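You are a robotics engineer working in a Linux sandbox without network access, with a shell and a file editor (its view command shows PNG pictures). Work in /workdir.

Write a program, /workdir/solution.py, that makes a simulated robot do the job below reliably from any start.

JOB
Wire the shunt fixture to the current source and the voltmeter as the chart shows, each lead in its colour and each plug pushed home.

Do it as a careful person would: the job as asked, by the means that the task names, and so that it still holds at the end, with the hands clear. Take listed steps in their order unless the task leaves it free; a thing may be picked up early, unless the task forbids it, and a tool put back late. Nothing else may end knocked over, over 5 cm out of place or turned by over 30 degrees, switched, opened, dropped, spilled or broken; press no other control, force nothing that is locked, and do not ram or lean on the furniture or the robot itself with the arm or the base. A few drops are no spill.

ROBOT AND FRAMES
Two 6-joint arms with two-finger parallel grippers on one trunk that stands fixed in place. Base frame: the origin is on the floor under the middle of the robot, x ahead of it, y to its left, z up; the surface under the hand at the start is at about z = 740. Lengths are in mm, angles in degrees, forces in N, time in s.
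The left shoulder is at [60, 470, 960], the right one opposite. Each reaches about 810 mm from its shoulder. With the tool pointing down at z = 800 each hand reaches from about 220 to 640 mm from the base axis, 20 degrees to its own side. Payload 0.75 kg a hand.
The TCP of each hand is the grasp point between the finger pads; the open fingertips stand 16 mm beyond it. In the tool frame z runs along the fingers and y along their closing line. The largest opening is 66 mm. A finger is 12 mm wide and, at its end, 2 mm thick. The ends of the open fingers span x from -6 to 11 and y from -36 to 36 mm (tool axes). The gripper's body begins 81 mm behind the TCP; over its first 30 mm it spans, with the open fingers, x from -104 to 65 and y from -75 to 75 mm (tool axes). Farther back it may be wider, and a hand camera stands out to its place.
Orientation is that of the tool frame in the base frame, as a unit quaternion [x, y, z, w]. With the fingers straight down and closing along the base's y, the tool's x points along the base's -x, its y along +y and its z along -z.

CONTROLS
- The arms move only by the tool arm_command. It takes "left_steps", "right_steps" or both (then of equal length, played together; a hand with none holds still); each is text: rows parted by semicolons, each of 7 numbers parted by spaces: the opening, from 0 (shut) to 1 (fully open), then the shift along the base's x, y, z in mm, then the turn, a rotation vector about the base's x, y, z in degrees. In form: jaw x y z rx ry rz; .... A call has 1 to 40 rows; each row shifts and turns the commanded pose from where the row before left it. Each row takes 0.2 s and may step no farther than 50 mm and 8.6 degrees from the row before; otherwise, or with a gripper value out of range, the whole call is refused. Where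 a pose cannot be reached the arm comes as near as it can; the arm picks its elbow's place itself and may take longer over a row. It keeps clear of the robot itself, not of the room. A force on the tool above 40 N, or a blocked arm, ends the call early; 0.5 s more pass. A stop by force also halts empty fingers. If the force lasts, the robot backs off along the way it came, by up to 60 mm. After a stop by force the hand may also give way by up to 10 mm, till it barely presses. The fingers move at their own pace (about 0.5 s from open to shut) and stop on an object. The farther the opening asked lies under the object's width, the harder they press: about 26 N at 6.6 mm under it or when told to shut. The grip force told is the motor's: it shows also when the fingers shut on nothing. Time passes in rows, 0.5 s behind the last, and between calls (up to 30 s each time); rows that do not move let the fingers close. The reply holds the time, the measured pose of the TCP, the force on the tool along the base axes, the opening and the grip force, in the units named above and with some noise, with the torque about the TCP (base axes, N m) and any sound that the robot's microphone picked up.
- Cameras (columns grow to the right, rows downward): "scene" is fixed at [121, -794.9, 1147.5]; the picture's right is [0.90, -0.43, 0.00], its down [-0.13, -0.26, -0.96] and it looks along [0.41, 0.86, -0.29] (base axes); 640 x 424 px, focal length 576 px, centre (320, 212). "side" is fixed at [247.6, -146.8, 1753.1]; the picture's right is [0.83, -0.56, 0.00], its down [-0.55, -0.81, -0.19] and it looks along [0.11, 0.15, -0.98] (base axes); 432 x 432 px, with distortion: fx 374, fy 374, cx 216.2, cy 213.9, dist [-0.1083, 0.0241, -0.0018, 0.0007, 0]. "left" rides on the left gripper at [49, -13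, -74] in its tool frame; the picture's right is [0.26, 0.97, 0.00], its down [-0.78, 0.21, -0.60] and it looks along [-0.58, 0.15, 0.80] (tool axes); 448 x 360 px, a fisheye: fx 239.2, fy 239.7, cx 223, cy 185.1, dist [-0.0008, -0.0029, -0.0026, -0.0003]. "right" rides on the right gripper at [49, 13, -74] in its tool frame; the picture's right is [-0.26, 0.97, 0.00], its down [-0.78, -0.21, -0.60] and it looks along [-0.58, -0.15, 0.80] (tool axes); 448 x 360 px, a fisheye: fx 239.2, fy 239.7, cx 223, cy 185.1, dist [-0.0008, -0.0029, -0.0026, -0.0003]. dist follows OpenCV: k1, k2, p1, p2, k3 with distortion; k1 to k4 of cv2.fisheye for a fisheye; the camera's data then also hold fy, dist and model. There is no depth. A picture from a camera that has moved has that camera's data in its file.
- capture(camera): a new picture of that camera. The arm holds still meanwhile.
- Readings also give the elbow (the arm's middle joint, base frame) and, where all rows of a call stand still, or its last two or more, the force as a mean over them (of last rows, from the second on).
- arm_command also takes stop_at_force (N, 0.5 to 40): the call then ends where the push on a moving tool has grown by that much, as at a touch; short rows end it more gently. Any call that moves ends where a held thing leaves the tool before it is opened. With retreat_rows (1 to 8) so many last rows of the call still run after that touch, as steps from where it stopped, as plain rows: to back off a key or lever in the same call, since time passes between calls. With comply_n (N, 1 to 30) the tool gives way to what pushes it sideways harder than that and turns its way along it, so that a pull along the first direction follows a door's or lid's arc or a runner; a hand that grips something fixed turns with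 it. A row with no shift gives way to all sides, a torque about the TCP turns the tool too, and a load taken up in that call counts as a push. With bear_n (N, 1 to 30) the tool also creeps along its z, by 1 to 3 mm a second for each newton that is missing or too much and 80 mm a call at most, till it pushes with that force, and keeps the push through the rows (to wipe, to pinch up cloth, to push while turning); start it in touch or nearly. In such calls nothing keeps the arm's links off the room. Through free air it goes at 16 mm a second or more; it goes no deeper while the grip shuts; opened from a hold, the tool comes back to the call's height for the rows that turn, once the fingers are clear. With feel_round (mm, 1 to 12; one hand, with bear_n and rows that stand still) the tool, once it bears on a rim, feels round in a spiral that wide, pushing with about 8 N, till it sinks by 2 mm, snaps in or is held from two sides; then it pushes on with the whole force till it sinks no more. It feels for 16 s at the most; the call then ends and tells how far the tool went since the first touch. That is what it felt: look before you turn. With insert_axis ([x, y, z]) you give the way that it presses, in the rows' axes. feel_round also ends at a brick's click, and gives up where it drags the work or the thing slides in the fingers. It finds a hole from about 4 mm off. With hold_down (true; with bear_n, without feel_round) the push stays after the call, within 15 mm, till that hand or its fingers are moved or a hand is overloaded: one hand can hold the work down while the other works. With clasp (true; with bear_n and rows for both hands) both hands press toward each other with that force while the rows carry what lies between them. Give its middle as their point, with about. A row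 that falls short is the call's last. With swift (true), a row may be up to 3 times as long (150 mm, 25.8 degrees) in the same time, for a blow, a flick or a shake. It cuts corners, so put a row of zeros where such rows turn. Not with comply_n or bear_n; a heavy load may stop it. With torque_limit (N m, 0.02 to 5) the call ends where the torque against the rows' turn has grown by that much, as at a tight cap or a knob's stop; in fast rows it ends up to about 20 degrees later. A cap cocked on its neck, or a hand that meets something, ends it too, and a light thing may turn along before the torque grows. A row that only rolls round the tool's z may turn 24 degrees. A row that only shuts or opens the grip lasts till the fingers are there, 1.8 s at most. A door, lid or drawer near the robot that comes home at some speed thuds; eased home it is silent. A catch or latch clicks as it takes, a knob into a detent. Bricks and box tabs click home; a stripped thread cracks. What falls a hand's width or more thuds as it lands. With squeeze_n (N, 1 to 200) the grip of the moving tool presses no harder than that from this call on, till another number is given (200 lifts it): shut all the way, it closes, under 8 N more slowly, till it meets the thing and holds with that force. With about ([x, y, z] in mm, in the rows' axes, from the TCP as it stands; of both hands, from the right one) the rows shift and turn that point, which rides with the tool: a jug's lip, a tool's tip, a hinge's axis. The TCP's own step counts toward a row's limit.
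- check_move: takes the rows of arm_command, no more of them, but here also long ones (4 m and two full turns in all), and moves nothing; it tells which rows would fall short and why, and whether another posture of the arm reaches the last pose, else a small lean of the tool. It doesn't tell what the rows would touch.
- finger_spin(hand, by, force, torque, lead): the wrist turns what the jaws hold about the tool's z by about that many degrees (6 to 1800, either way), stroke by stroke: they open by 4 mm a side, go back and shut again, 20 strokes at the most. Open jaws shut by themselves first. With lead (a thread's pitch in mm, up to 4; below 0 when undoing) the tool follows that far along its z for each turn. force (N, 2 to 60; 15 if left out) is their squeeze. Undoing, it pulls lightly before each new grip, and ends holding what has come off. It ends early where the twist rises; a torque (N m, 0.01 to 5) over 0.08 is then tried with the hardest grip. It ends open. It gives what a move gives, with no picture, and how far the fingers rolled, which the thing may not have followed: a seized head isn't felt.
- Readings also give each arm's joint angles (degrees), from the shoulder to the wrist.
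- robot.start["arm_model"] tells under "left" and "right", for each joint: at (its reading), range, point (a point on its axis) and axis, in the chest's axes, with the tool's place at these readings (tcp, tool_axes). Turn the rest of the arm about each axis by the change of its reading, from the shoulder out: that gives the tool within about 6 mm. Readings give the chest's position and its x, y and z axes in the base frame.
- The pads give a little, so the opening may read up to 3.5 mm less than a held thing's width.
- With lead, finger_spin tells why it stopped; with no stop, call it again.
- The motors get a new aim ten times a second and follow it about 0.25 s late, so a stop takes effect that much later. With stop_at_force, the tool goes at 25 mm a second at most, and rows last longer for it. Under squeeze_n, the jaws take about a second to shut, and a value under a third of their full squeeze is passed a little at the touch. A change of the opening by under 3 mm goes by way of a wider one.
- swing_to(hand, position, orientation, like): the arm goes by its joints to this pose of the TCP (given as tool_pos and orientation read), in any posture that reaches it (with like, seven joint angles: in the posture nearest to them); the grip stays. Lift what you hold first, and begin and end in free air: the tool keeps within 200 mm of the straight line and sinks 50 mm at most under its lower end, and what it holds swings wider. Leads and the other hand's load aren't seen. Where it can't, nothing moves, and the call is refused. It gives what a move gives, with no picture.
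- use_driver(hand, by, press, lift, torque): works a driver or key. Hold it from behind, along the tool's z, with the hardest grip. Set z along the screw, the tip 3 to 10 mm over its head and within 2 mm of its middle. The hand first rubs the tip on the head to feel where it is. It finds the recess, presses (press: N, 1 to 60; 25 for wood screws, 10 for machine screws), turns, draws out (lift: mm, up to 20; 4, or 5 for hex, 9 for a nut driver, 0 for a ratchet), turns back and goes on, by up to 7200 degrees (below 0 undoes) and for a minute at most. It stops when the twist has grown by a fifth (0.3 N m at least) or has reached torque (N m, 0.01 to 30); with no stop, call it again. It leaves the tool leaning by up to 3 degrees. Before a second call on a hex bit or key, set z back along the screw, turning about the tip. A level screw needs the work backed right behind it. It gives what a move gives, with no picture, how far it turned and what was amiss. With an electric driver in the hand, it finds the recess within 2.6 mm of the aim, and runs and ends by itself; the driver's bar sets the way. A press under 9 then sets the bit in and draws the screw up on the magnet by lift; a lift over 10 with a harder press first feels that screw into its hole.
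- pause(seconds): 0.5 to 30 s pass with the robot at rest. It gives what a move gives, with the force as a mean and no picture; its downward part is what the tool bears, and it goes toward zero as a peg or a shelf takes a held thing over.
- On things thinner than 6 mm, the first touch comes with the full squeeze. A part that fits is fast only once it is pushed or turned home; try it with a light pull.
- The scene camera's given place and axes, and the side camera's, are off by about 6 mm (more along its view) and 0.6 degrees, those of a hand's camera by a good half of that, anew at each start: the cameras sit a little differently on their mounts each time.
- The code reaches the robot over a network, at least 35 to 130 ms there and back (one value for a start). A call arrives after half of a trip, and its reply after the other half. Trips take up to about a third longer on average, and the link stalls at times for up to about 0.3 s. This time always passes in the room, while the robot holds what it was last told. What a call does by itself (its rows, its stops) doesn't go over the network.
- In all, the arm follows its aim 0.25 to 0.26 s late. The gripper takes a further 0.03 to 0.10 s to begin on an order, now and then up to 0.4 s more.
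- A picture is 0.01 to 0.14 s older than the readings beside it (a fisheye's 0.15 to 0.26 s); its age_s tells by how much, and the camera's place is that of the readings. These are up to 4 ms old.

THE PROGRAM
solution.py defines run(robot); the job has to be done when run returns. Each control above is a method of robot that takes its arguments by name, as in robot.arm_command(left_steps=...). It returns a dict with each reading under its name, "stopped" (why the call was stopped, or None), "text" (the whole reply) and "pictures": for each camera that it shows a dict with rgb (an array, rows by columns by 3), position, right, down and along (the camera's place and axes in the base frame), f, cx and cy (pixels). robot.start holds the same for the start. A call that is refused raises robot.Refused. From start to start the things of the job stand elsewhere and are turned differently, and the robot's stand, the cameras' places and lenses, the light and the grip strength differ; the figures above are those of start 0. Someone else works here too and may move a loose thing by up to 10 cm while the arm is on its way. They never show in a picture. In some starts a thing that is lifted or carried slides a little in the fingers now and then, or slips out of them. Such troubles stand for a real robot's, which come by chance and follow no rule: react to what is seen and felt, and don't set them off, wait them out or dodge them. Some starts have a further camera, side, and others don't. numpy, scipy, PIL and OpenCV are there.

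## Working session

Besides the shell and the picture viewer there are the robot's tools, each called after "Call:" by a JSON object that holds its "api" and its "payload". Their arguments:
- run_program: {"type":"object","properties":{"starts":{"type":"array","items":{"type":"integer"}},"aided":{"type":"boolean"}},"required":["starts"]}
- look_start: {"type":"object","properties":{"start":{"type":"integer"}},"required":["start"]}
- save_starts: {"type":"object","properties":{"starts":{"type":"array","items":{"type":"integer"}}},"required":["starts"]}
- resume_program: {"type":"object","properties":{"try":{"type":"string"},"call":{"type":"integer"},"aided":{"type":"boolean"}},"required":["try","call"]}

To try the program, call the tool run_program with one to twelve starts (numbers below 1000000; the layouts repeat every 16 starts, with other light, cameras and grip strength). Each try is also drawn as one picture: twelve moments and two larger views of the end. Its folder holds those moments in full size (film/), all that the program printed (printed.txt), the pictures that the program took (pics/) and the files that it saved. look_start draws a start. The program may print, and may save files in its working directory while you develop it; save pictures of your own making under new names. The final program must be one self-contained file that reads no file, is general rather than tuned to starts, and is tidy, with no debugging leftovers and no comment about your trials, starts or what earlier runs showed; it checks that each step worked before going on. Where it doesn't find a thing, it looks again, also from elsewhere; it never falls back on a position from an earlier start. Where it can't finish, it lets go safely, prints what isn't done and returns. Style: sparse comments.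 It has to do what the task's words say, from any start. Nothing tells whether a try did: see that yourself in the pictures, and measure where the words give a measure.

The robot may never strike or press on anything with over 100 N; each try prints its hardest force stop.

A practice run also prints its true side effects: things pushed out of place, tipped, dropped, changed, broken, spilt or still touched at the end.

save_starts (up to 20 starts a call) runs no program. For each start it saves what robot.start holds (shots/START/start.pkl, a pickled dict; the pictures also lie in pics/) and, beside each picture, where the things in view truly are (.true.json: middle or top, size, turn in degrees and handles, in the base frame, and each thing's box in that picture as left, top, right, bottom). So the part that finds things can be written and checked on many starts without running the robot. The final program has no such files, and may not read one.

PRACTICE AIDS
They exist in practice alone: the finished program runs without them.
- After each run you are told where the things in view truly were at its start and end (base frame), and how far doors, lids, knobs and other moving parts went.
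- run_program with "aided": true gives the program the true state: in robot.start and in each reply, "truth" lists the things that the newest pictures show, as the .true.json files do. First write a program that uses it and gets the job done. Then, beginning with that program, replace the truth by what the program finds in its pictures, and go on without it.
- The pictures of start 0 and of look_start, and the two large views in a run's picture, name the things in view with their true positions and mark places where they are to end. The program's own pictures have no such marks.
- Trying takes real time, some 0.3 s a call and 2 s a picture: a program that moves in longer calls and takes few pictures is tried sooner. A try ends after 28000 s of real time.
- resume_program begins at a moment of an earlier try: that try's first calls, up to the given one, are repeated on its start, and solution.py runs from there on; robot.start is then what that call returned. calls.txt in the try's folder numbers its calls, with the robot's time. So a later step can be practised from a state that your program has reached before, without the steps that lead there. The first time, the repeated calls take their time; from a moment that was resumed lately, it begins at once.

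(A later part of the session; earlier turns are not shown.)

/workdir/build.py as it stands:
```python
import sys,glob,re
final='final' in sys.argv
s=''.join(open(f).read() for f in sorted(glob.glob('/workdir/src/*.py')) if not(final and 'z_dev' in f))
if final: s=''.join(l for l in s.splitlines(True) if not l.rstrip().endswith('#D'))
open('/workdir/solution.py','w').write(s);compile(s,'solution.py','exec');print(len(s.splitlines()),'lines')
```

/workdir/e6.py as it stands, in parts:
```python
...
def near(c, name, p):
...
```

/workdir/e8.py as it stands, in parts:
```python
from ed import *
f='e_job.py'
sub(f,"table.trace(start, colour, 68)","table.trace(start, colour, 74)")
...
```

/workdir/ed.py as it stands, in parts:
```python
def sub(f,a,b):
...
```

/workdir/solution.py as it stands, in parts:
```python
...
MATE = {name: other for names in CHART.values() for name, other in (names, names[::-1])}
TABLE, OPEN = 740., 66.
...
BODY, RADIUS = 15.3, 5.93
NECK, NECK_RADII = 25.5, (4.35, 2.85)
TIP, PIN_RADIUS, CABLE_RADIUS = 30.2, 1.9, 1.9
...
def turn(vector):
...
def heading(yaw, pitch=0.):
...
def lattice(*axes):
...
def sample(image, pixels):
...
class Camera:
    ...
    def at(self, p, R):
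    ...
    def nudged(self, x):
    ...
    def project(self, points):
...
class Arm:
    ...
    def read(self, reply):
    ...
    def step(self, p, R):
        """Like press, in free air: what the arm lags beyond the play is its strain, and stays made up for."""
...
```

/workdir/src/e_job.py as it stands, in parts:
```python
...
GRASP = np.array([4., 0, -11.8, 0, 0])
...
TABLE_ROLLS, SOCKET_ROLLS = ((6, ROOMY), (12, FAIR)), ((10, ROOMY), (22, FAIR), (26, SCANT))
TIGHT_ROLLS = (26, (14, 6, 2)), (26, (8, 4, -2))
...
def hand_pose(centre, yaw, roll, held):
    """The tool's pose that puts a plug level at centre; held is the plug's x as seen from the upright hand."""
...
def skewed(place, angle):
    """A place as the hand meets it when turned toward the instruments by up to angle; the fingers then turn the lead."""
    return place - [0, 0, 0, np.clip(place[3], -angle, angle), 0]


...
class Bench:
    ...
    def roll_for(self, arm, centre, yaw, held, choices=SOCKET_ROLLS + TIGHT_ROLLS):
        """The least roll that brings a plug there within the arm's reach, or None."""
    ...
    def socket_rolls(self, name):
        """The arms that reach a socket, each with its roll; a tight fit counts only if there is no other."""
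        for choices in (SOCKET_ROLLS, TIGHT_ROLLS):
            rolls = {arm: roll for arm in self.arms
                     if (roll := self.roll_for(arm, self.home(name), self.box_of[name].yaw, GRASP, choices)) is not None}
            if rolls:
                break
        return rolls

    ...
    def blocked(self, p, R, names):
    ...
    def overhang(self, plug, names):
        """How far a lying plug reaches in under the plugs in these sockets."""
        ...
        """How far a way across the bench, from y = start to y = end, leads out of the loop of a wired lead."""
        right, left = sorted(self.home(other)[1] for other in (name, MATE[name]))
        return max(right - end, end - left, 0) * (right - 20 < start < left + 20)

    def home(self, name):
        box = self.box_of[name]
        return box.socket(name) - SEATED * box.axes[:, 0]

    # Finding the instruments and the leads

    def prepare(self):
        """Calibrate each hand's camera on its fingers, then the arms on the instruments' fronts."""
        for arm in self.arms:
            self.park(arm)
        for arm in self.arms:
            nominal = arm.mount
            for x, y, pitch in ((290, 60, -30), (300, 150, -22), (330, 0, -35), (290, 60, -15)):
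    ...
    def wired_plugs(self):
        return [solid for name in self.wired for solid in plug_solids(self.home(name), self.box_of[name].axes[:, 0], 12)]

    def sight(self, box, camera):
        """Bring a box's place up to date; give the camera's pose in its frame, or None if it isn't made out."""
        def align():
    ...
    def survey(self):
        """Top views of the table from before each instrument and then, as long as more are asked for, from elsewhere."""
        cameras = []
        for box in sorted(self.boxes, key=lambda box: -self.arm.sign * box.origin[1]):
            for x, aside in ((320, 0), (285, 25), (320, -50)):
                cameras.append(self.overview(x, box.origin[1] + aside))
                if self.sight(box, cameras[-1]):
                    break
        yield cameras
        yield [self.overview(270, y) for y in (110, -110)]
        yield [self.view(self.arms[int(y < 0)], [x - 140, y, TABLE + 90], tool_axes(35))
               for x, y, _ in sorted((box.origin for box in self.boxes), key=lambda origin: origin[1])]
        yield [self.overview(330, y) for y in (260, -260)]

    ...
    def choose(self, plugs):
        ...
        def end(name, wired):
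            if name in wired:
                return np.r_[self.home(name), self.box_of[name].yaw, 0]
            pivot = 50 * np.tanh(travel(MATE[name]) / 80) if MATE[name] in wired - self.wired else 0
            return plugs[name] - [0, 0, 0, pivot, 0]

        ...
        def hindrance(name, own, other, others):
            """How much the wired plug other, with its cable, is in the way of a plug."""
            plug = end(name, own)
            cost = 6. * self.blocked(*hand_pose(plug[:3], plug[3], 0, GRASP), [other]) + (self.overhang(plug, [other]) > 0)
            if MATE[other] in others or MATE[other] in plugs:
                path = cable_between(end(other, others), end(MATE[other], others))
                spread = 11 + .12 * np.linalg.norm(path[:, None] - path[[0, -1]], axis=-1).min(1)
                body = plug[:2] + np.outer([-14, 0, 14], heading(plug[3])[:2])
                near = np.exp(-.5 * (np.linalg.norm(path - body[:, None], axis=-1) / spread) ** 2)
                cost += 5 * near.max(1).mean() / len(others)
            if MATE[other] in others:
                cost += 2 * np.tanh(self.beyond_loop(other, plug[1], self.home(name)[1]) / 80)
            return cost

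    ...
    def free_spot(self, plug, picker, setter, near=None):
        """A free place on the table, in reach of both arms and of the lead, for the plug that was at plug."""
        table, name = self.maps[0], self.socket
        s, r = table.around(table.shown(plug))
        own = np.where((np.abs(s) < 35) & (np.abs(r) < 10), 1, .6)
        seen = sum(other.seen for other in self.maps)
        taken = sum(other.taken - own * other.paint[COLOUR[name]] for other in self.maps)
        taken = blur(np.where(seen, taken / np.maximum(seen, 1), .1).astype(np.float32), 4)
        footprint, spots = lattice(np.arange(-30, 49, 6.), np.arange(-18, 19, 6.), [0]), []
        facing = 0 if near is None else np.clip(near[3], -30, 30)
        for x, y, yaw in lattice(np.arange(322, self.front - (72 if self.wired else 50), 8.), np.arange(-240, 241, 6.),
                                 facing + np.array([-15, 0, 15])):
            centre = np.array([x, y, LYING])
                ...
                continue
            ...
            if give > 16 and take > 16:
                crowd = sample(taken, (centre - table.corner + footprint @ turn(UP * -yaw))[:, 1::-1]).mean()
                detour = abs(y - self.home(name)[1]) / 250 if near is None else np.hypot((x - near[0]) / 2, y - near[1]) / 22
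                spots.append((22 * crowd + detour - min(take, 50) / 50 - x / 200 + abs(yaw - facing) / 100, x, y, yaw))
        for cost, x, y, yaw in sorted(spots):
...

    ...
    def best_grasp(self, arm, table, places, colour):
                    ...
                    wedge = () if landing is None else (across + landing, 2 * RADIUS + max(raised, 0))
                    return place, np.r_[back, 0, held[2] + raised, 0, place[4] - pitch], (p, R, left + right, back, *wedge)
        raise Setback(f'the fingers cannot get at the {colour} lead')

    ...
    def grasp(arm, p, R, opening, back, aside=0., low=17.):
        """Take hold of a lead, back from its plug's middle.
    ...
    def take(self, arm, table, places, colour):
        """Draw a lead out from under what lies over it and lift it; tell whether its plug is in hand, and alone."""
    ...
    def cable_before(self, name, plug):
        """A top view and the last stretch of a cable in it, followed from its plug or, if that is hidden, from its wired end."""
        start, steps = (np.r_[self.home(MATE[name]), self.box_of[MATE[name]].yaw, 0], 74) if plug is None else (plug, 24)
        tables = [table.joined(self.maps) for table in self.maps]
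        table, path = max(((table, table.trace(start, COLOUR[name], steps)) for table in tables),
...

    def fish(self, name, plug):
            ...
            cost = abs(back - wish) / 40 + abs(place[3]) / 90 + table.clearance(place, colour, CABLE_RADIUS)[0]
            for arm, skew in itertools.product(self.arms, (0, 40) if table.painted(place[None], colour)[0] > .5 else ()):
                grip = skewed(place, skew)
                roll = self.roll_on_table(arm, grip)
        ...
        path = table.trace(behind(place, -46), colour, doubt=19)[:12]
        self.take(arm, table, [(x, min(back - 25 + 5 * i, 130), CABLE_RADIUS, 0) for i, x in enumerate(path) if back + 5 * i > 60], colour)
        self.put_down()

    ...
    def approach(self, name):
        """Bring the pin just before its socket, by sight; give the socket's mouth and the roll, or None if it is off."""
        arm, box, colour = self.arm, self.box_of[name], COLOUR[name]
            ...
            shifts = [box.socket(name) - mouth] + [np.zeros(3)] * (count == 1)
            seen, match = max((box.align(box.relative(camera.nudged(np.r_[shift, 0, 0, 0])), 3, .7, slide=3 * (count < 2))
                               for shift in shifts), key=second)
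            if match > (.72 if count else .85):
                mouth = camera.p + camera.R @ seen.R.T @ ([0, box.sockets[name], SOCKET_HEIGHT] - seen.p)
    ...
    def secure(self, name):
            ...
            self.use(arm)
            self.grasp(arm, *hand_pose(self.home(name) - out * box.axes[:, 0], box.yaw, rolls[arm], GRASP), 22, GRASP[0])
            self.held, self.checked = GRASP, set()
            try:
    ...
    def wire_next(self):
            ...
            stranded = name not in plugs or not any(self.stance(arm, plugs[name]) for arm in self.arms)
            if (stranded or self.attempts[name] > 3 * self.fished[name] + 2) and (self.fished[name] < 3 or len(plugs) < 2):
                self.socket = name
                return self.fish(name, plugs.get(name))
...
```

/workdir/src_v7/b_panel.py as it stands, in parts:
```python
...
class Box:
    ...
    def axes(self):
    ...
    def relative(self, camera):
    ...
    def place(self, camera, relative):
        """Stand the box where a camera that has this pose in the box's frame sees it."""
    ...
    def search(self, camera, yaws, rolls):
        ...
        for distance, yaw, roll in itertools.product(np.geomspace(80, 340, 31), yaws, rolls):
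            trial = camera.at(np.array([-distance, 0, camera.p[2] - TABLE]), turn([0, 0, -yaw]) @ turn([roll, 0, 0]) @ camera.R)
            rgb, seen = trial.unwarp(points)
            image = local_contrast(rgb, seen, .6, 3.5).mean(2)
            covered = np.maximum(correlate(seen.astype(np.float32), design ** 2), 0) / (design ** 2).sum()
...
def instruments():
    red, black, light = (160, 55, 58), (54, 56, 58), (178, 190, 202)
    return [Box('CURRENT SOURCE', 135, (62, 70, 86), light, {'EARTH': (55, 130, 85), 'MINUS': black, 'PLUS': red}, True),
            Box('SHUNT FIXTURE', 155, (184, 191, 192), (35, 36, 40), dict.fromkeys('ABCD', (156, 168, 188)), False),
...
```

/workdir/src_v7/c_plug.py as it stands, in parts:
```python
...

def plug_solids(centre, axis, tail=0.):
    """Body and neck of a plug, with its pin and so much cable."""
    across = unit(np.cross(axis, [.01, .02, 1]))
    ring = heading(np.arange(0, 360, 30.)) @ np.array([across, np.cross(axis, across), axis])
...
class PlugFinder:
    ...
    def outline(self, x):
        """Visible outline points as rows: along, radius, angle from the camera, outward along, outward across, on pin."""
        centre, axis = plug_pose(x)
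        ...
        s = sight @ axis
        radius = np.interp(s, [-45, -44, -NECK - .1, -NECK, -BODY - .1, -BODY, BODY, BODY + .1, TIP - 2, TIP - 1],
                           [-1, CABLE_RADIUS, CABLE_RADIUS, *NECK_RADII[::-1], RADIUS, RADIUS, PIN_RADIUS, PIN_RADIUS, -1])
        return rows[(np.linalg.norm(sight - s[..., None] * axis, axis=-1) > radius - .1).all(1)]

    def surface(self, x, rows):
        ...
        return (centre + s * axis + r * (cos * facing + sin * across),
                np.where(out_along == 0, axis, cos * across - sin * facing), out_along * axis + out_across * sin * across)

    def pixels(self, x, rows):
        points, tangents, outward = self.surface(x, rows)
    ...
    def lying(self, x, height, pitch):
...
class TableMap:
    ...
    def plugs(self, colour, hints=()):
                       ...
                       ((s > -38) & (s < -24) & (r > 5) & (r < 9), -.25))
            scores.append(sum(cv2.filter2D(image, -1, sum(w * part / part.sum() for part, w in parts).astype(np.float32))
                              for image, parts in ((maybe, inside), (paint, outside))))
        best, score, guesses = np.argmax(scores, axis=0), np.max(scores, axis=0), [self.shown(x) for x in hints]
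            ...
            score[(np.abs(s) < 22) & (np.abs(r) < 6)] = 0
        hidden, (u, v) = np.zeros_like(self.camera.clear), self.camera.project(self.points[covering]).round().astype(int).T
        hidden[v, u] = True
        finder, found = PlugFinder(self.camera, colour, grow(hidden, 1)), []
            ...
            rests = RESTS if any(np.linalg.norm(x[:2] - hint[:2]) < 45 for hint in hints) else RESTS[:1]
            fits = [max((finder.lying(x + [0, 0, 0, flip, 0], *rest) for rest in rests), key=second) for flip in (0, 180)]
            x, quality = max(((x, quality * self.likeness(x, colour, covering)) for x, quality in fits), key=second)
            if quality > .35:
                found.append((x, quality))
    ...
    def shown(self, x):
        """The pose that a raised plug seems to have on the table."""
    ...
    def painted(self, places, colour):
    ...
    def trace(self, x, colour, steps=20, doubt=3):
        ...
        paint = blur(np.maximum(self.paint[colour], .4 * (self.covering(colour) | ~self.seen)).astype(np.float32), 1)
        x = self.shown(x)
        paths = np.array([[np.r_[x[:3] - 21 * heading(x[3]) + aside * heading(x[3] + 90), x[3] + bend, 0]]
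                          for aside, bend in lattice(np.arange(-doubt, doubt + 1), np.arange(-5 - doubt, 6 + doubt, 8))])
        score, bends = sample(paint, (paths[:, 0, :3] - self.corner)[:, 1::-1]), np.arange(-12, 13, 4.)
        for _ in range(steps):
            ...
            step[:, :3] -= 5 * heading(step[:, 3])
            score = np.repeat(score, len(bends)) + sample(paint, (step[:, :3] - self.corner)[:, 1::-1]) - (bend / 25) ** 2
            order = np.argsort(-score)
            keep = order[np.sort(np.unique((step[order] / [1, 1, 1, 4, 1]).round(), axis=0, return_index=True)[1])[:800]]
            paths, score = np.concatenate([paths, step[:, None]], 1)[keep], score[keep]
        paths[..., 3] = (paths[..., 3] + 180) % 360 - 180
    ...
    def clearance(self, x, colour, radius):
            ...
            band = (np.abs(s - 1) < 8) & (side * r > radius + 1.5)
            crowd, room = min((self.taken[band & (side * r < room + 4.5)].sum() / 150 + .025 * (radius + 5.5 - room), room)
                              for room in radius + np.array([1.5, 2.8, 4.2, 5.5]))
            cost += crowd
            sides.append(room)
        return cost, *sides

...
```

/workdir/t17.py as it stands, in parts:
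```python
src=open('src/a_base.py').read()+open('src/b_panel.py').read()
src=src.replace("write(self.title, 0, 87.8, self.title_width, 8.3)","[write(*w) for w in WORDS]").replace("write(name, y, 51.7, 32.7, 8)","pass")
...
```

View /workdir/v/a.png

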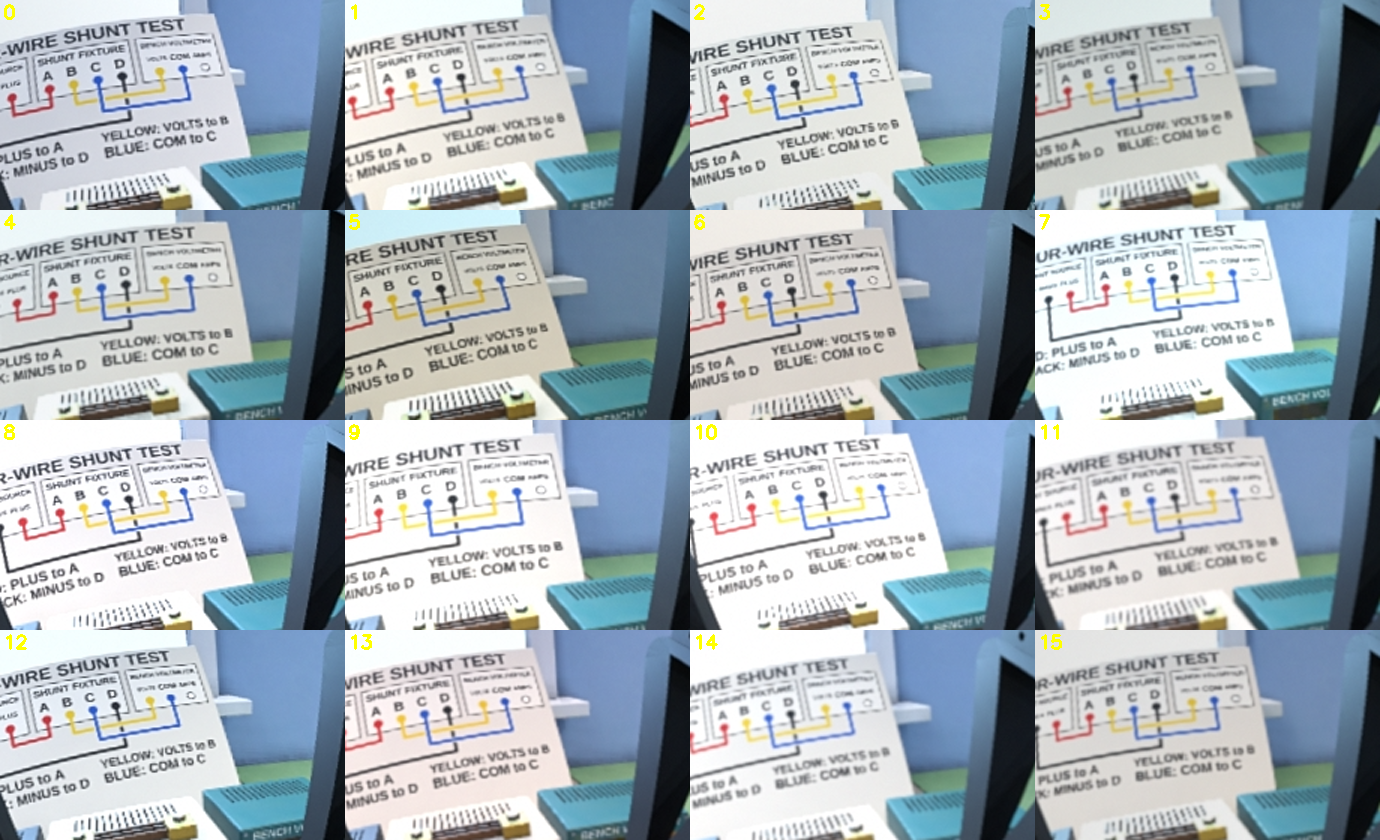

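```bash
cd /workdir && python3 - <<'E'
from ed import *
f='b_panel.py'
sub(f,'''            trial = camera.at(np.array([-distance, 0, camera.p[2] - TABLE]), turn([0, 0, -yaw]) @ turn([roll, 0, 0]) @ camera.R)
''','''            trial = camera.at(np.array([-distance, 0, camera.p[2] - TABLE]),
                              turn([0, 0, -yaw]) @ turn([roll, 0, 0]) @ camera.R)
''')
sub(f,'''    red, black, light = (160, 55, 58), (54, 56, 58), (178, 190, 202)
''','''    red, black, green, light = (160, 55, 58), (54, 56, 58), (55, 130, 85), (178, 190, 202)
''')
sub(f,"{'EARTH': (55, 130, 85),","{'EARTH': green,")
f='c_plug.py'
sub(f,'''Visible outline points as rows: along, radius, angle from the camera, outward along, outward across, on pin.''','''The visible outline, as rows of: along, radius, angle, outward along, outward across, on the pin.''')
sub(f,'''        radius = np.interp(s, [-45, -44, -NECK - .1, -NECK, -BODY - .1, -BODY, BODY, BODY + .1, TIP - 2, TIP - 1],
                           [-1, CABLE_RADIUS, CABLE_RADIUS, *NECK_RADII[::-1], RADIUS, RADIUS, PIN_RADIUS, PIN_RADIUS, -1])
''','''        radius = np.interp(s, *PROFILE)
''')
sub(f,'''

def plug_solids''','''PROFILE = ((-45, -44, -NECK - .1, -NECK, -BODY - .1, -BODY, BODY, BODY + .1, TIP - 2, TIP - 1),
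           (-1, CABLE_RADIUS, CABLE_RADIUS, *NECK_RADII[::-1], RADIUS, RADIUS, PIN_RADIUS, PIN_RADIUS, -1))


def plug_solids''')
sub(f,'''                np.where(out_along == 0, axis, cos * across - sin * facing), out_along * axis + out_across * sin * across)
''','''                np.where(out_along == 0, axis, cos * across - sin * facing),
                out_along * axis + out_across * sin * across)
''')
sub(f,'''            scores.append(sum(cv2.filter2D(image, -1, sum(w * part / part.sum() for part, w in parts).astype(np.float32))
''','''            scores.append(sum(cv2.filter2D(image, -1, np.float32(sum(w * part / part.sum() for part, w in parts)))
''')
sub(f,'''        hidden, (u, v) = np.zeros_like(self.camera.clear), self.camera.project(self.points[covering]).round().astype(int).T
''','''        hidden = np.zeros_like(self.camera.clear)
        u, v = self.camera.project(self.points[covering]).round().astype(int).T
''')
sub(f,'''            fits = [max((finder.lying(x + [0, 0, 0, flip, 0], *rest) for rest in rests), key=second) for flip in (0, 180)]
''','''            fits = [max((finder.lying(x + [0, 0, 0, flip, 0], *rest) for rest in rests), key=second)
                    for flip in (0, 180)]
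''')
sub(f,'''        x = self.shown(x)
        paths = np.array([[np.r_[x[:3] - 21 * heading(x[3]) + aside * heading(x[3] + 90), x[3] + bend, 0]]
                          for aside, bend in lattice(np.arange(-doubt, doubt + 1), np.arange(-5 - doubt, 6 + doubt, 8))])
''','''        x, starts = self.shown(x), lattice(np.arange(-doubt, doubt + 1), np.arange(-5 - doubt, 6 + doubt, 8))
        paths = np.array([[np.r_[x[:3] - 21 * heading(x[3]) + aside * heading(x[3] + 90), x[3] + bend, 0]]
                          for aside, bend in starts])
''')
sub(f,'''            score = np.repeat(score, len(bends)) + sample(paint, (step[:, :3] - self.corner)[:, 1::-1]) - (bend / 25) ** 2
            order = np.argsort(-score)
            keep = order[np.sort(np.unique((step[order] / [1, 1, 1, 4, 1]).round(), axis=0, return_index=True)[1])[:800]]
''','''            gain = sample(paint, (step[:, :3] - self.corner)[:, 1::-1]) - (bend / 25) ** 2
            score = np.repeat(score, len(bends)) + gain
            order = np.argsort(-score)
            unlike = np.unique((step[order] / [1, 1, 1, 4, 1]).round(), axis=0, return_index=True)[1]
            keep = order[np.sort(unlike)[:800]]
''')
sub(f,'''            crowd, room = min((self.taken[band & (side * r < room + 4.5)].sum() / 150 + .025 * (radius + 5.5 - room), room)
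                              for room in radius + np.array([1.5, 2.8, 4.2, 5.5]))
            cost += crowd
            sides.append(room)
''','''            crowd, gap = min((self.taken[band & (side * r < radius + gap + 4.5)].sum() / 150 + .025 * (5.5 - gap), gap)
                             for gap in (1.5, 2.8, 4.2, 5.5))
            cost += crowd
            sides.append(radius + gap)
''')
f='e_job.py'
sub(f,'''A place as the hand meets it when turned toward the instruments by up to angle; the fingers then turn the lead.''','''A place turned toward the instruments by up to angle, as the closing fingers will turn the lead.''')
sub(f,'''        for choices in (SOCKET_ROLLS, TIGHT_ROLLS):
            rolls = {arm: roll for arm in self.arms
                     if (roll := self.roll_for(arm, self.home(name), self.box_of[name].yaw, GRASP, choices)) is not None}
''','''        centre, yaw = self.home(name), self.box_of[name].yaw
        for choices in (SOCKET_ROLLS, TIGHT_ROLLS):
            rolls = {arm: roll for arm in self.arms
                     if (roll := self.roll_for(arm, centre, yaw, GRASP, choices)) is not None}
''')
sub(f,'''        return [solid for name in self.wired for solid in plug_solids(self.home(name), self.box_of[name].axes[:, 0], 12)]
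''','''        return [solid for name in self.wired
                for solid in plug_solids(self.home(name), self.box_of[name].axes[:, 0], 12)]
''')
sub(f,'''Top views of the table from before each instrument and then, as long as more are asked for, from elsewhere.''','''Views of the table from before each instrument and then, while more are asked for, from elsewhere.''')
sub(f,'''            cost = 6. * self.blocked(*hand_pose(plug[:3], plug[3], 0, GRASP), [other]) + (self.overhang(plug, [other]) > 0)
''','''            cost = 6. * self.blocked(*hand_pose(plug[:3], plug[3], 0, GRASP), [other])
            cost += self.overhang(plug, [other]) > 0
''')
sub(f,'''                detour = abs(y - self.home(name)[1]) / 250 if near is None else np.hypot((x - near[0]) / 2, y - near[1]) / 22
''','''                detour = (abs(y - self.home(name)[1]) / 250 if near is None
                          else np.hypot((x - near[0]) / 2, y - near[1]) / 22)
''')
sub(f,'''                    return place, np.r_[back, 0, held[2] + raised, 0, place[4] - pitch], (p, R, left + right, back, *wedge)
''','''                    held = np.r_[back, 0, held[2] + raised, 0, place[4] - pitch]
                    return place, held, (p, R, left + right, back, *wedge)
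''')
sub(f,'''        """A top view and the last stretch of a cable in it, followed from its plug or, if that is hidden, from its wired end."""
        start, steps = (np.r_[self.home(MATE[name]), self.box_of[MATE[name]].yaw, 0], 74) if plug is None else (plug, 24)
''','''        """A top view and a cable's last stretch in it, followed from its plug or else from its wired end."""
        start, steps = (self.seat(MATE[name]), 74) if plug is None else (plug, 24)
''')
sub(f,'''                return np.r_[self.home(name), self.box_of[name].yaw, 0]
''','''                return self.seat(name)
''')
sub(f,'''    # Finding the instruments''','''    def seat(self, name):
        return np.r_[self.home(name), self.box_of[name].yaw, 0]

    # Finding the instruments''')
sub(f,'''            for arm, skew in itertools.product(self.arms, (0, 40) if table.painted(place[None], colour)[0] > .5 else ()):
''','''            shows = table.painted(place[None], colour)[0] > .5
            for arm, skew in itertools.product(self.arms, (0, 40) if shows else ()):
''')
sub(f,'''        self.take(arm, table, [(x, min(back - 25 + 5 * i, 130), CABLE_RADIUS, 0) for i, x in enumerate(path) if back + 5 * i > 60], colour)
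''','''        places = [(x, min(back - 25 + 5 * i, 130), CABLE_RADIUS, 0) for i, x in enumerate(path) if back + 5 * i > 60]
        self.take(arm, table, places, colour)
''')
sub(f,'''Bring the pin just before its socket, by sight; give the socket's mouth and the roll, or None if it is off.''','''Bring the pin just before its socket by sight; give the mouth and the roll, or None if it stays off.''')
sub(f,'''            seen, match = max((box.align(box.relative(camera.nudged(np.r_[shift, 0, 0, 0])), 3, .7, slide=3 * (count < 2))
                               for shift in shifts), key=second)
''','''            guesses = [box.relative(camera.nudged(np.r_[shift, 0, 0, 0])) for shift in shifts]
            seen, match = max((box.align(guess, 3, .7, slide=3 * (count < 2)) for guess in guesses), key=second)
''')
sub(f,'''            self.grasp(arm, *hand_pose(self.home(name) - out * box.axes[:, 0], box.yaw, rolls[arm], GRASP), 22, GRASP[0])
''','''            p, R = hand_pose(self.home(name) - out * box.axes[:, 0], box.yaw, rolls[arm], GRASP)
            self.grasp(arm, p, R, 22, GRASP[0])
''')
sub(f,'''            if (stranded or self.attempts[name] > 3 * self.fished[name] + 2) and (self.fished[name] < 3 or len(plugs) < 2):
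''','''            stubborn = self.attempts[name] > 3 * self.fished[name] + 2
            if (stranded or stubborn) and (self.fished[name] < 3 or len(plugs) < 2):
''')
E
python3 build.py final; awk 'length>120' solution.py; cat > unused.py <<'E'
import ast,collections,re
src=open('solution.py').read();T=ast.parse(src)
words=collections.Counter(re.findall(r'[A-Za-z_]\w*',src))
for n in ast.walk(T):
    if isinstance(n,(ast.FunctionDef,ast.ClassDef)) and words[n.name]<2: print('unused def',n.name)
    if isinstance(n,ast.FunctionDef):
        st={x.id for x in ast.walk(n) if isinstance(x,ast.Name) and isinstance(x.ctx,ast.Store)}|{a.arg for a in n.args.args}
        ld={x.id for x in ast.walk(n) if isinstance(x,ast.Name) and isinstance(x.ctx,ast.Load)}
        if st-ld-{'_','self'}: print(n.name,'unused',st-ld-{'_','self'})
    if isinstance(n,ast.Attribute) and words[n.attr]<2 and isinstance(n.ctx,ast.Store): print('attr',n.attr)
for n in T.body:
    if isinstance(n,ast.Assign):
        for x in ast.walk(n.targets[0]):
            if isinstance(x,ast.Name) and words[x.id]<2: print('const',x.id)
import builtins
defined={x.id for x in ast.walk(T) if isinstance(x,ast.Name) and isinstance(x.ctx,ast.Store)}|{x.name for x in ast.walk(T) if isinstance(x,(ast.FunctionDef,ast.ClassDef))}|{x.arg for x in ast.walk(T) if isinstance(x,ast.arg)}|{(x.asname or x.name) for x in ast.walk(T) if isinstance(x,ast.alias)}|set(dir(builtins))|{x.name for x in ast.walk(T) if isinstance(x,ast.ExceptHandler)}
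print('undefined',{x.id for x in ast.walk(T) if isinstance(x,ast.Name)}-defined)
E
python3 unused.py; python3 build.py; python3 t53.py | cut -c1-70; python3 t39.py | head -3
```

```text
1563 lines
unused def run
prepare unused {'misfit'}
free_spot unused {'cost'}
undefined set()
1684 lines
016_start0 3 3.303218126296997 35.943665
016_start8 3 3.69526743888855 39.514565
016_start26 3 3.2353878021240234 30.0
016_start0 3 3.5545358657836914 39.0
016_start9 3 3.2085189819335938 41.813103
016_start9 3 3.373112201690674 35.952606
0 plan PLUS(ll 0.7) A(rl 1.5) COM(rr 0.1) C(rr 6.6) D(lr 10.7) MINUS(ll 0.1) B(rr 5.2) VOLTS(rr 0.1)
1 plan PLUS(ll 0.4) A(rl 1.4) B(rr 0.3) VOLTS(rr 0.1) COM(rr 9.2) C(rr 7.3) D(lr 3.3) MINUS(ll 0.1)
2 plan COM(rr 0.5) C(ll 0.5) PLUS(ll 5.8) A(rr 4.7) D(lr 2.5) MINUS(ll 0.1) B(rr 5.7) VOLTS(rr 0.2)
```

```bash
cd /workdir && ls && wc -l src/*.py && python3 build.py final && python3 unused.py; grep -n "misfit" src/*.py
```

```text
__pycache__
base.py
build.py
bx.py
cal.pkl
ctl.py
ds10.pkl
ds12.pkl
e1.py
e2.py
e3.py
e4.py
e5.py
e6.py
e7.py
e8.py
ed.py
fing.py
fing2.py
fit1.py
g.pkl
geo.py
hov.pkl
ih.pkl
jan.py
kid.py
kin.py
lg.py
mk_ds.py
mk_ih.py
mont.py
mv.py
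ob3.pkl
obs.pkl
obs2.pkl
off.py
out.txt
pics
plot.py
plugfit.py
prof
rp.py
runs
sheet.py
shm.py
shots
shw.py
sil.pkl
sm.sh
solution.py
src
src_v1
src_v2
src_v3
src_v4
src_v5
src_v6
src_v7
st.py
start0
t1.py
t10.py
t11.py
t12.py
t12.txt
t13.py
t14.py
t15.py
t16.py
t17.py
t18.py
t18.txt
t19.py
t2.py
t20.py
t20.txt
t21.py
t22.py
t23.py
t24.py
t25.py
t26.py
t27.py
t28.py
t29.py
t3.py
t30.py
t31.py
t32.py
t33.py
t34.py
t35.py
t36.py
t37.py
t38.py
t39.py
t4.py
t40.py
t41.py
t42.py
t43.py
t44.pkl
t44.py
t44.txt
t45.py
t46.py
t47.py
t48.py
t49.py
t5.py
t50.py
t51.py
t52.py
t53.py
t54.py
t55.py
t6.py
t7.py
t8.py
t9.py
tau.pkl
tmpl.py
tr.py
unused.py
v
vis0.py
vs.pkl
vs2.pkl
vs3.pkl
vs4.pkl
  169 src/a_base.py
  173 src/b_panel.py
  282 src/c_plug.py
  170 src/d_arm.py
  812 src/e_job.py
   78 src/z_dev.py
 1684 total
1563 lines
unused def run
prepare unused {'misfit'}
free_spot unused {'cost'}
undefined set()
src/a_base.py:162:        def misfit(x):
src/a_base.py:165:        x = least_squares(lambda x: np.r_[misfit(x) * weight, x * [.1, .1, .1, 1, 1, 1]], x,
src/a_base.py:167:    return camera.nudged(x), np.mean(weight * (np.abs(misfit(x)) < .6))
src/c_plug.py:105:                misfit = ((self.camera.project(self.surface(trials, rows)[0]) - found) * normal).sum(-1)
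src/c_plug.py:106:                slope, misfit = (misfit[1:] - misfit[0]) / .01, misfit[0]
src/c_plug.py:107:                weighted = slope * (strength * (1 - .4 * rows[:, 5])) ** 2 / (.36 + misfit ** 2)
src/c_plug.py:108:                x = x - np.linalg.solve(weighted @ slope.T + prior, weighted @ misfit + prior @ (x - expected))
src/c_plug.py:110:        good = strength * (np.abs(misfit) < 1) * visible
src/d_arm.py:155:    def misfit(x):
src/d_arm.py:168:    return np.abs(misfit(least_squares(misfit, guess, loss='soft_l1').x)[12:]).reshape(-1, 6).max(1)
src/e_job.py:235:                        misfit = calibrate(self.arms, self.boxes, sightings)
src/e_job.py:237:        say('calibrated', misfit, [arm.offset for arm in self.arms], [(box.origin, box.yaw) for box in self.boxes])  #D
```

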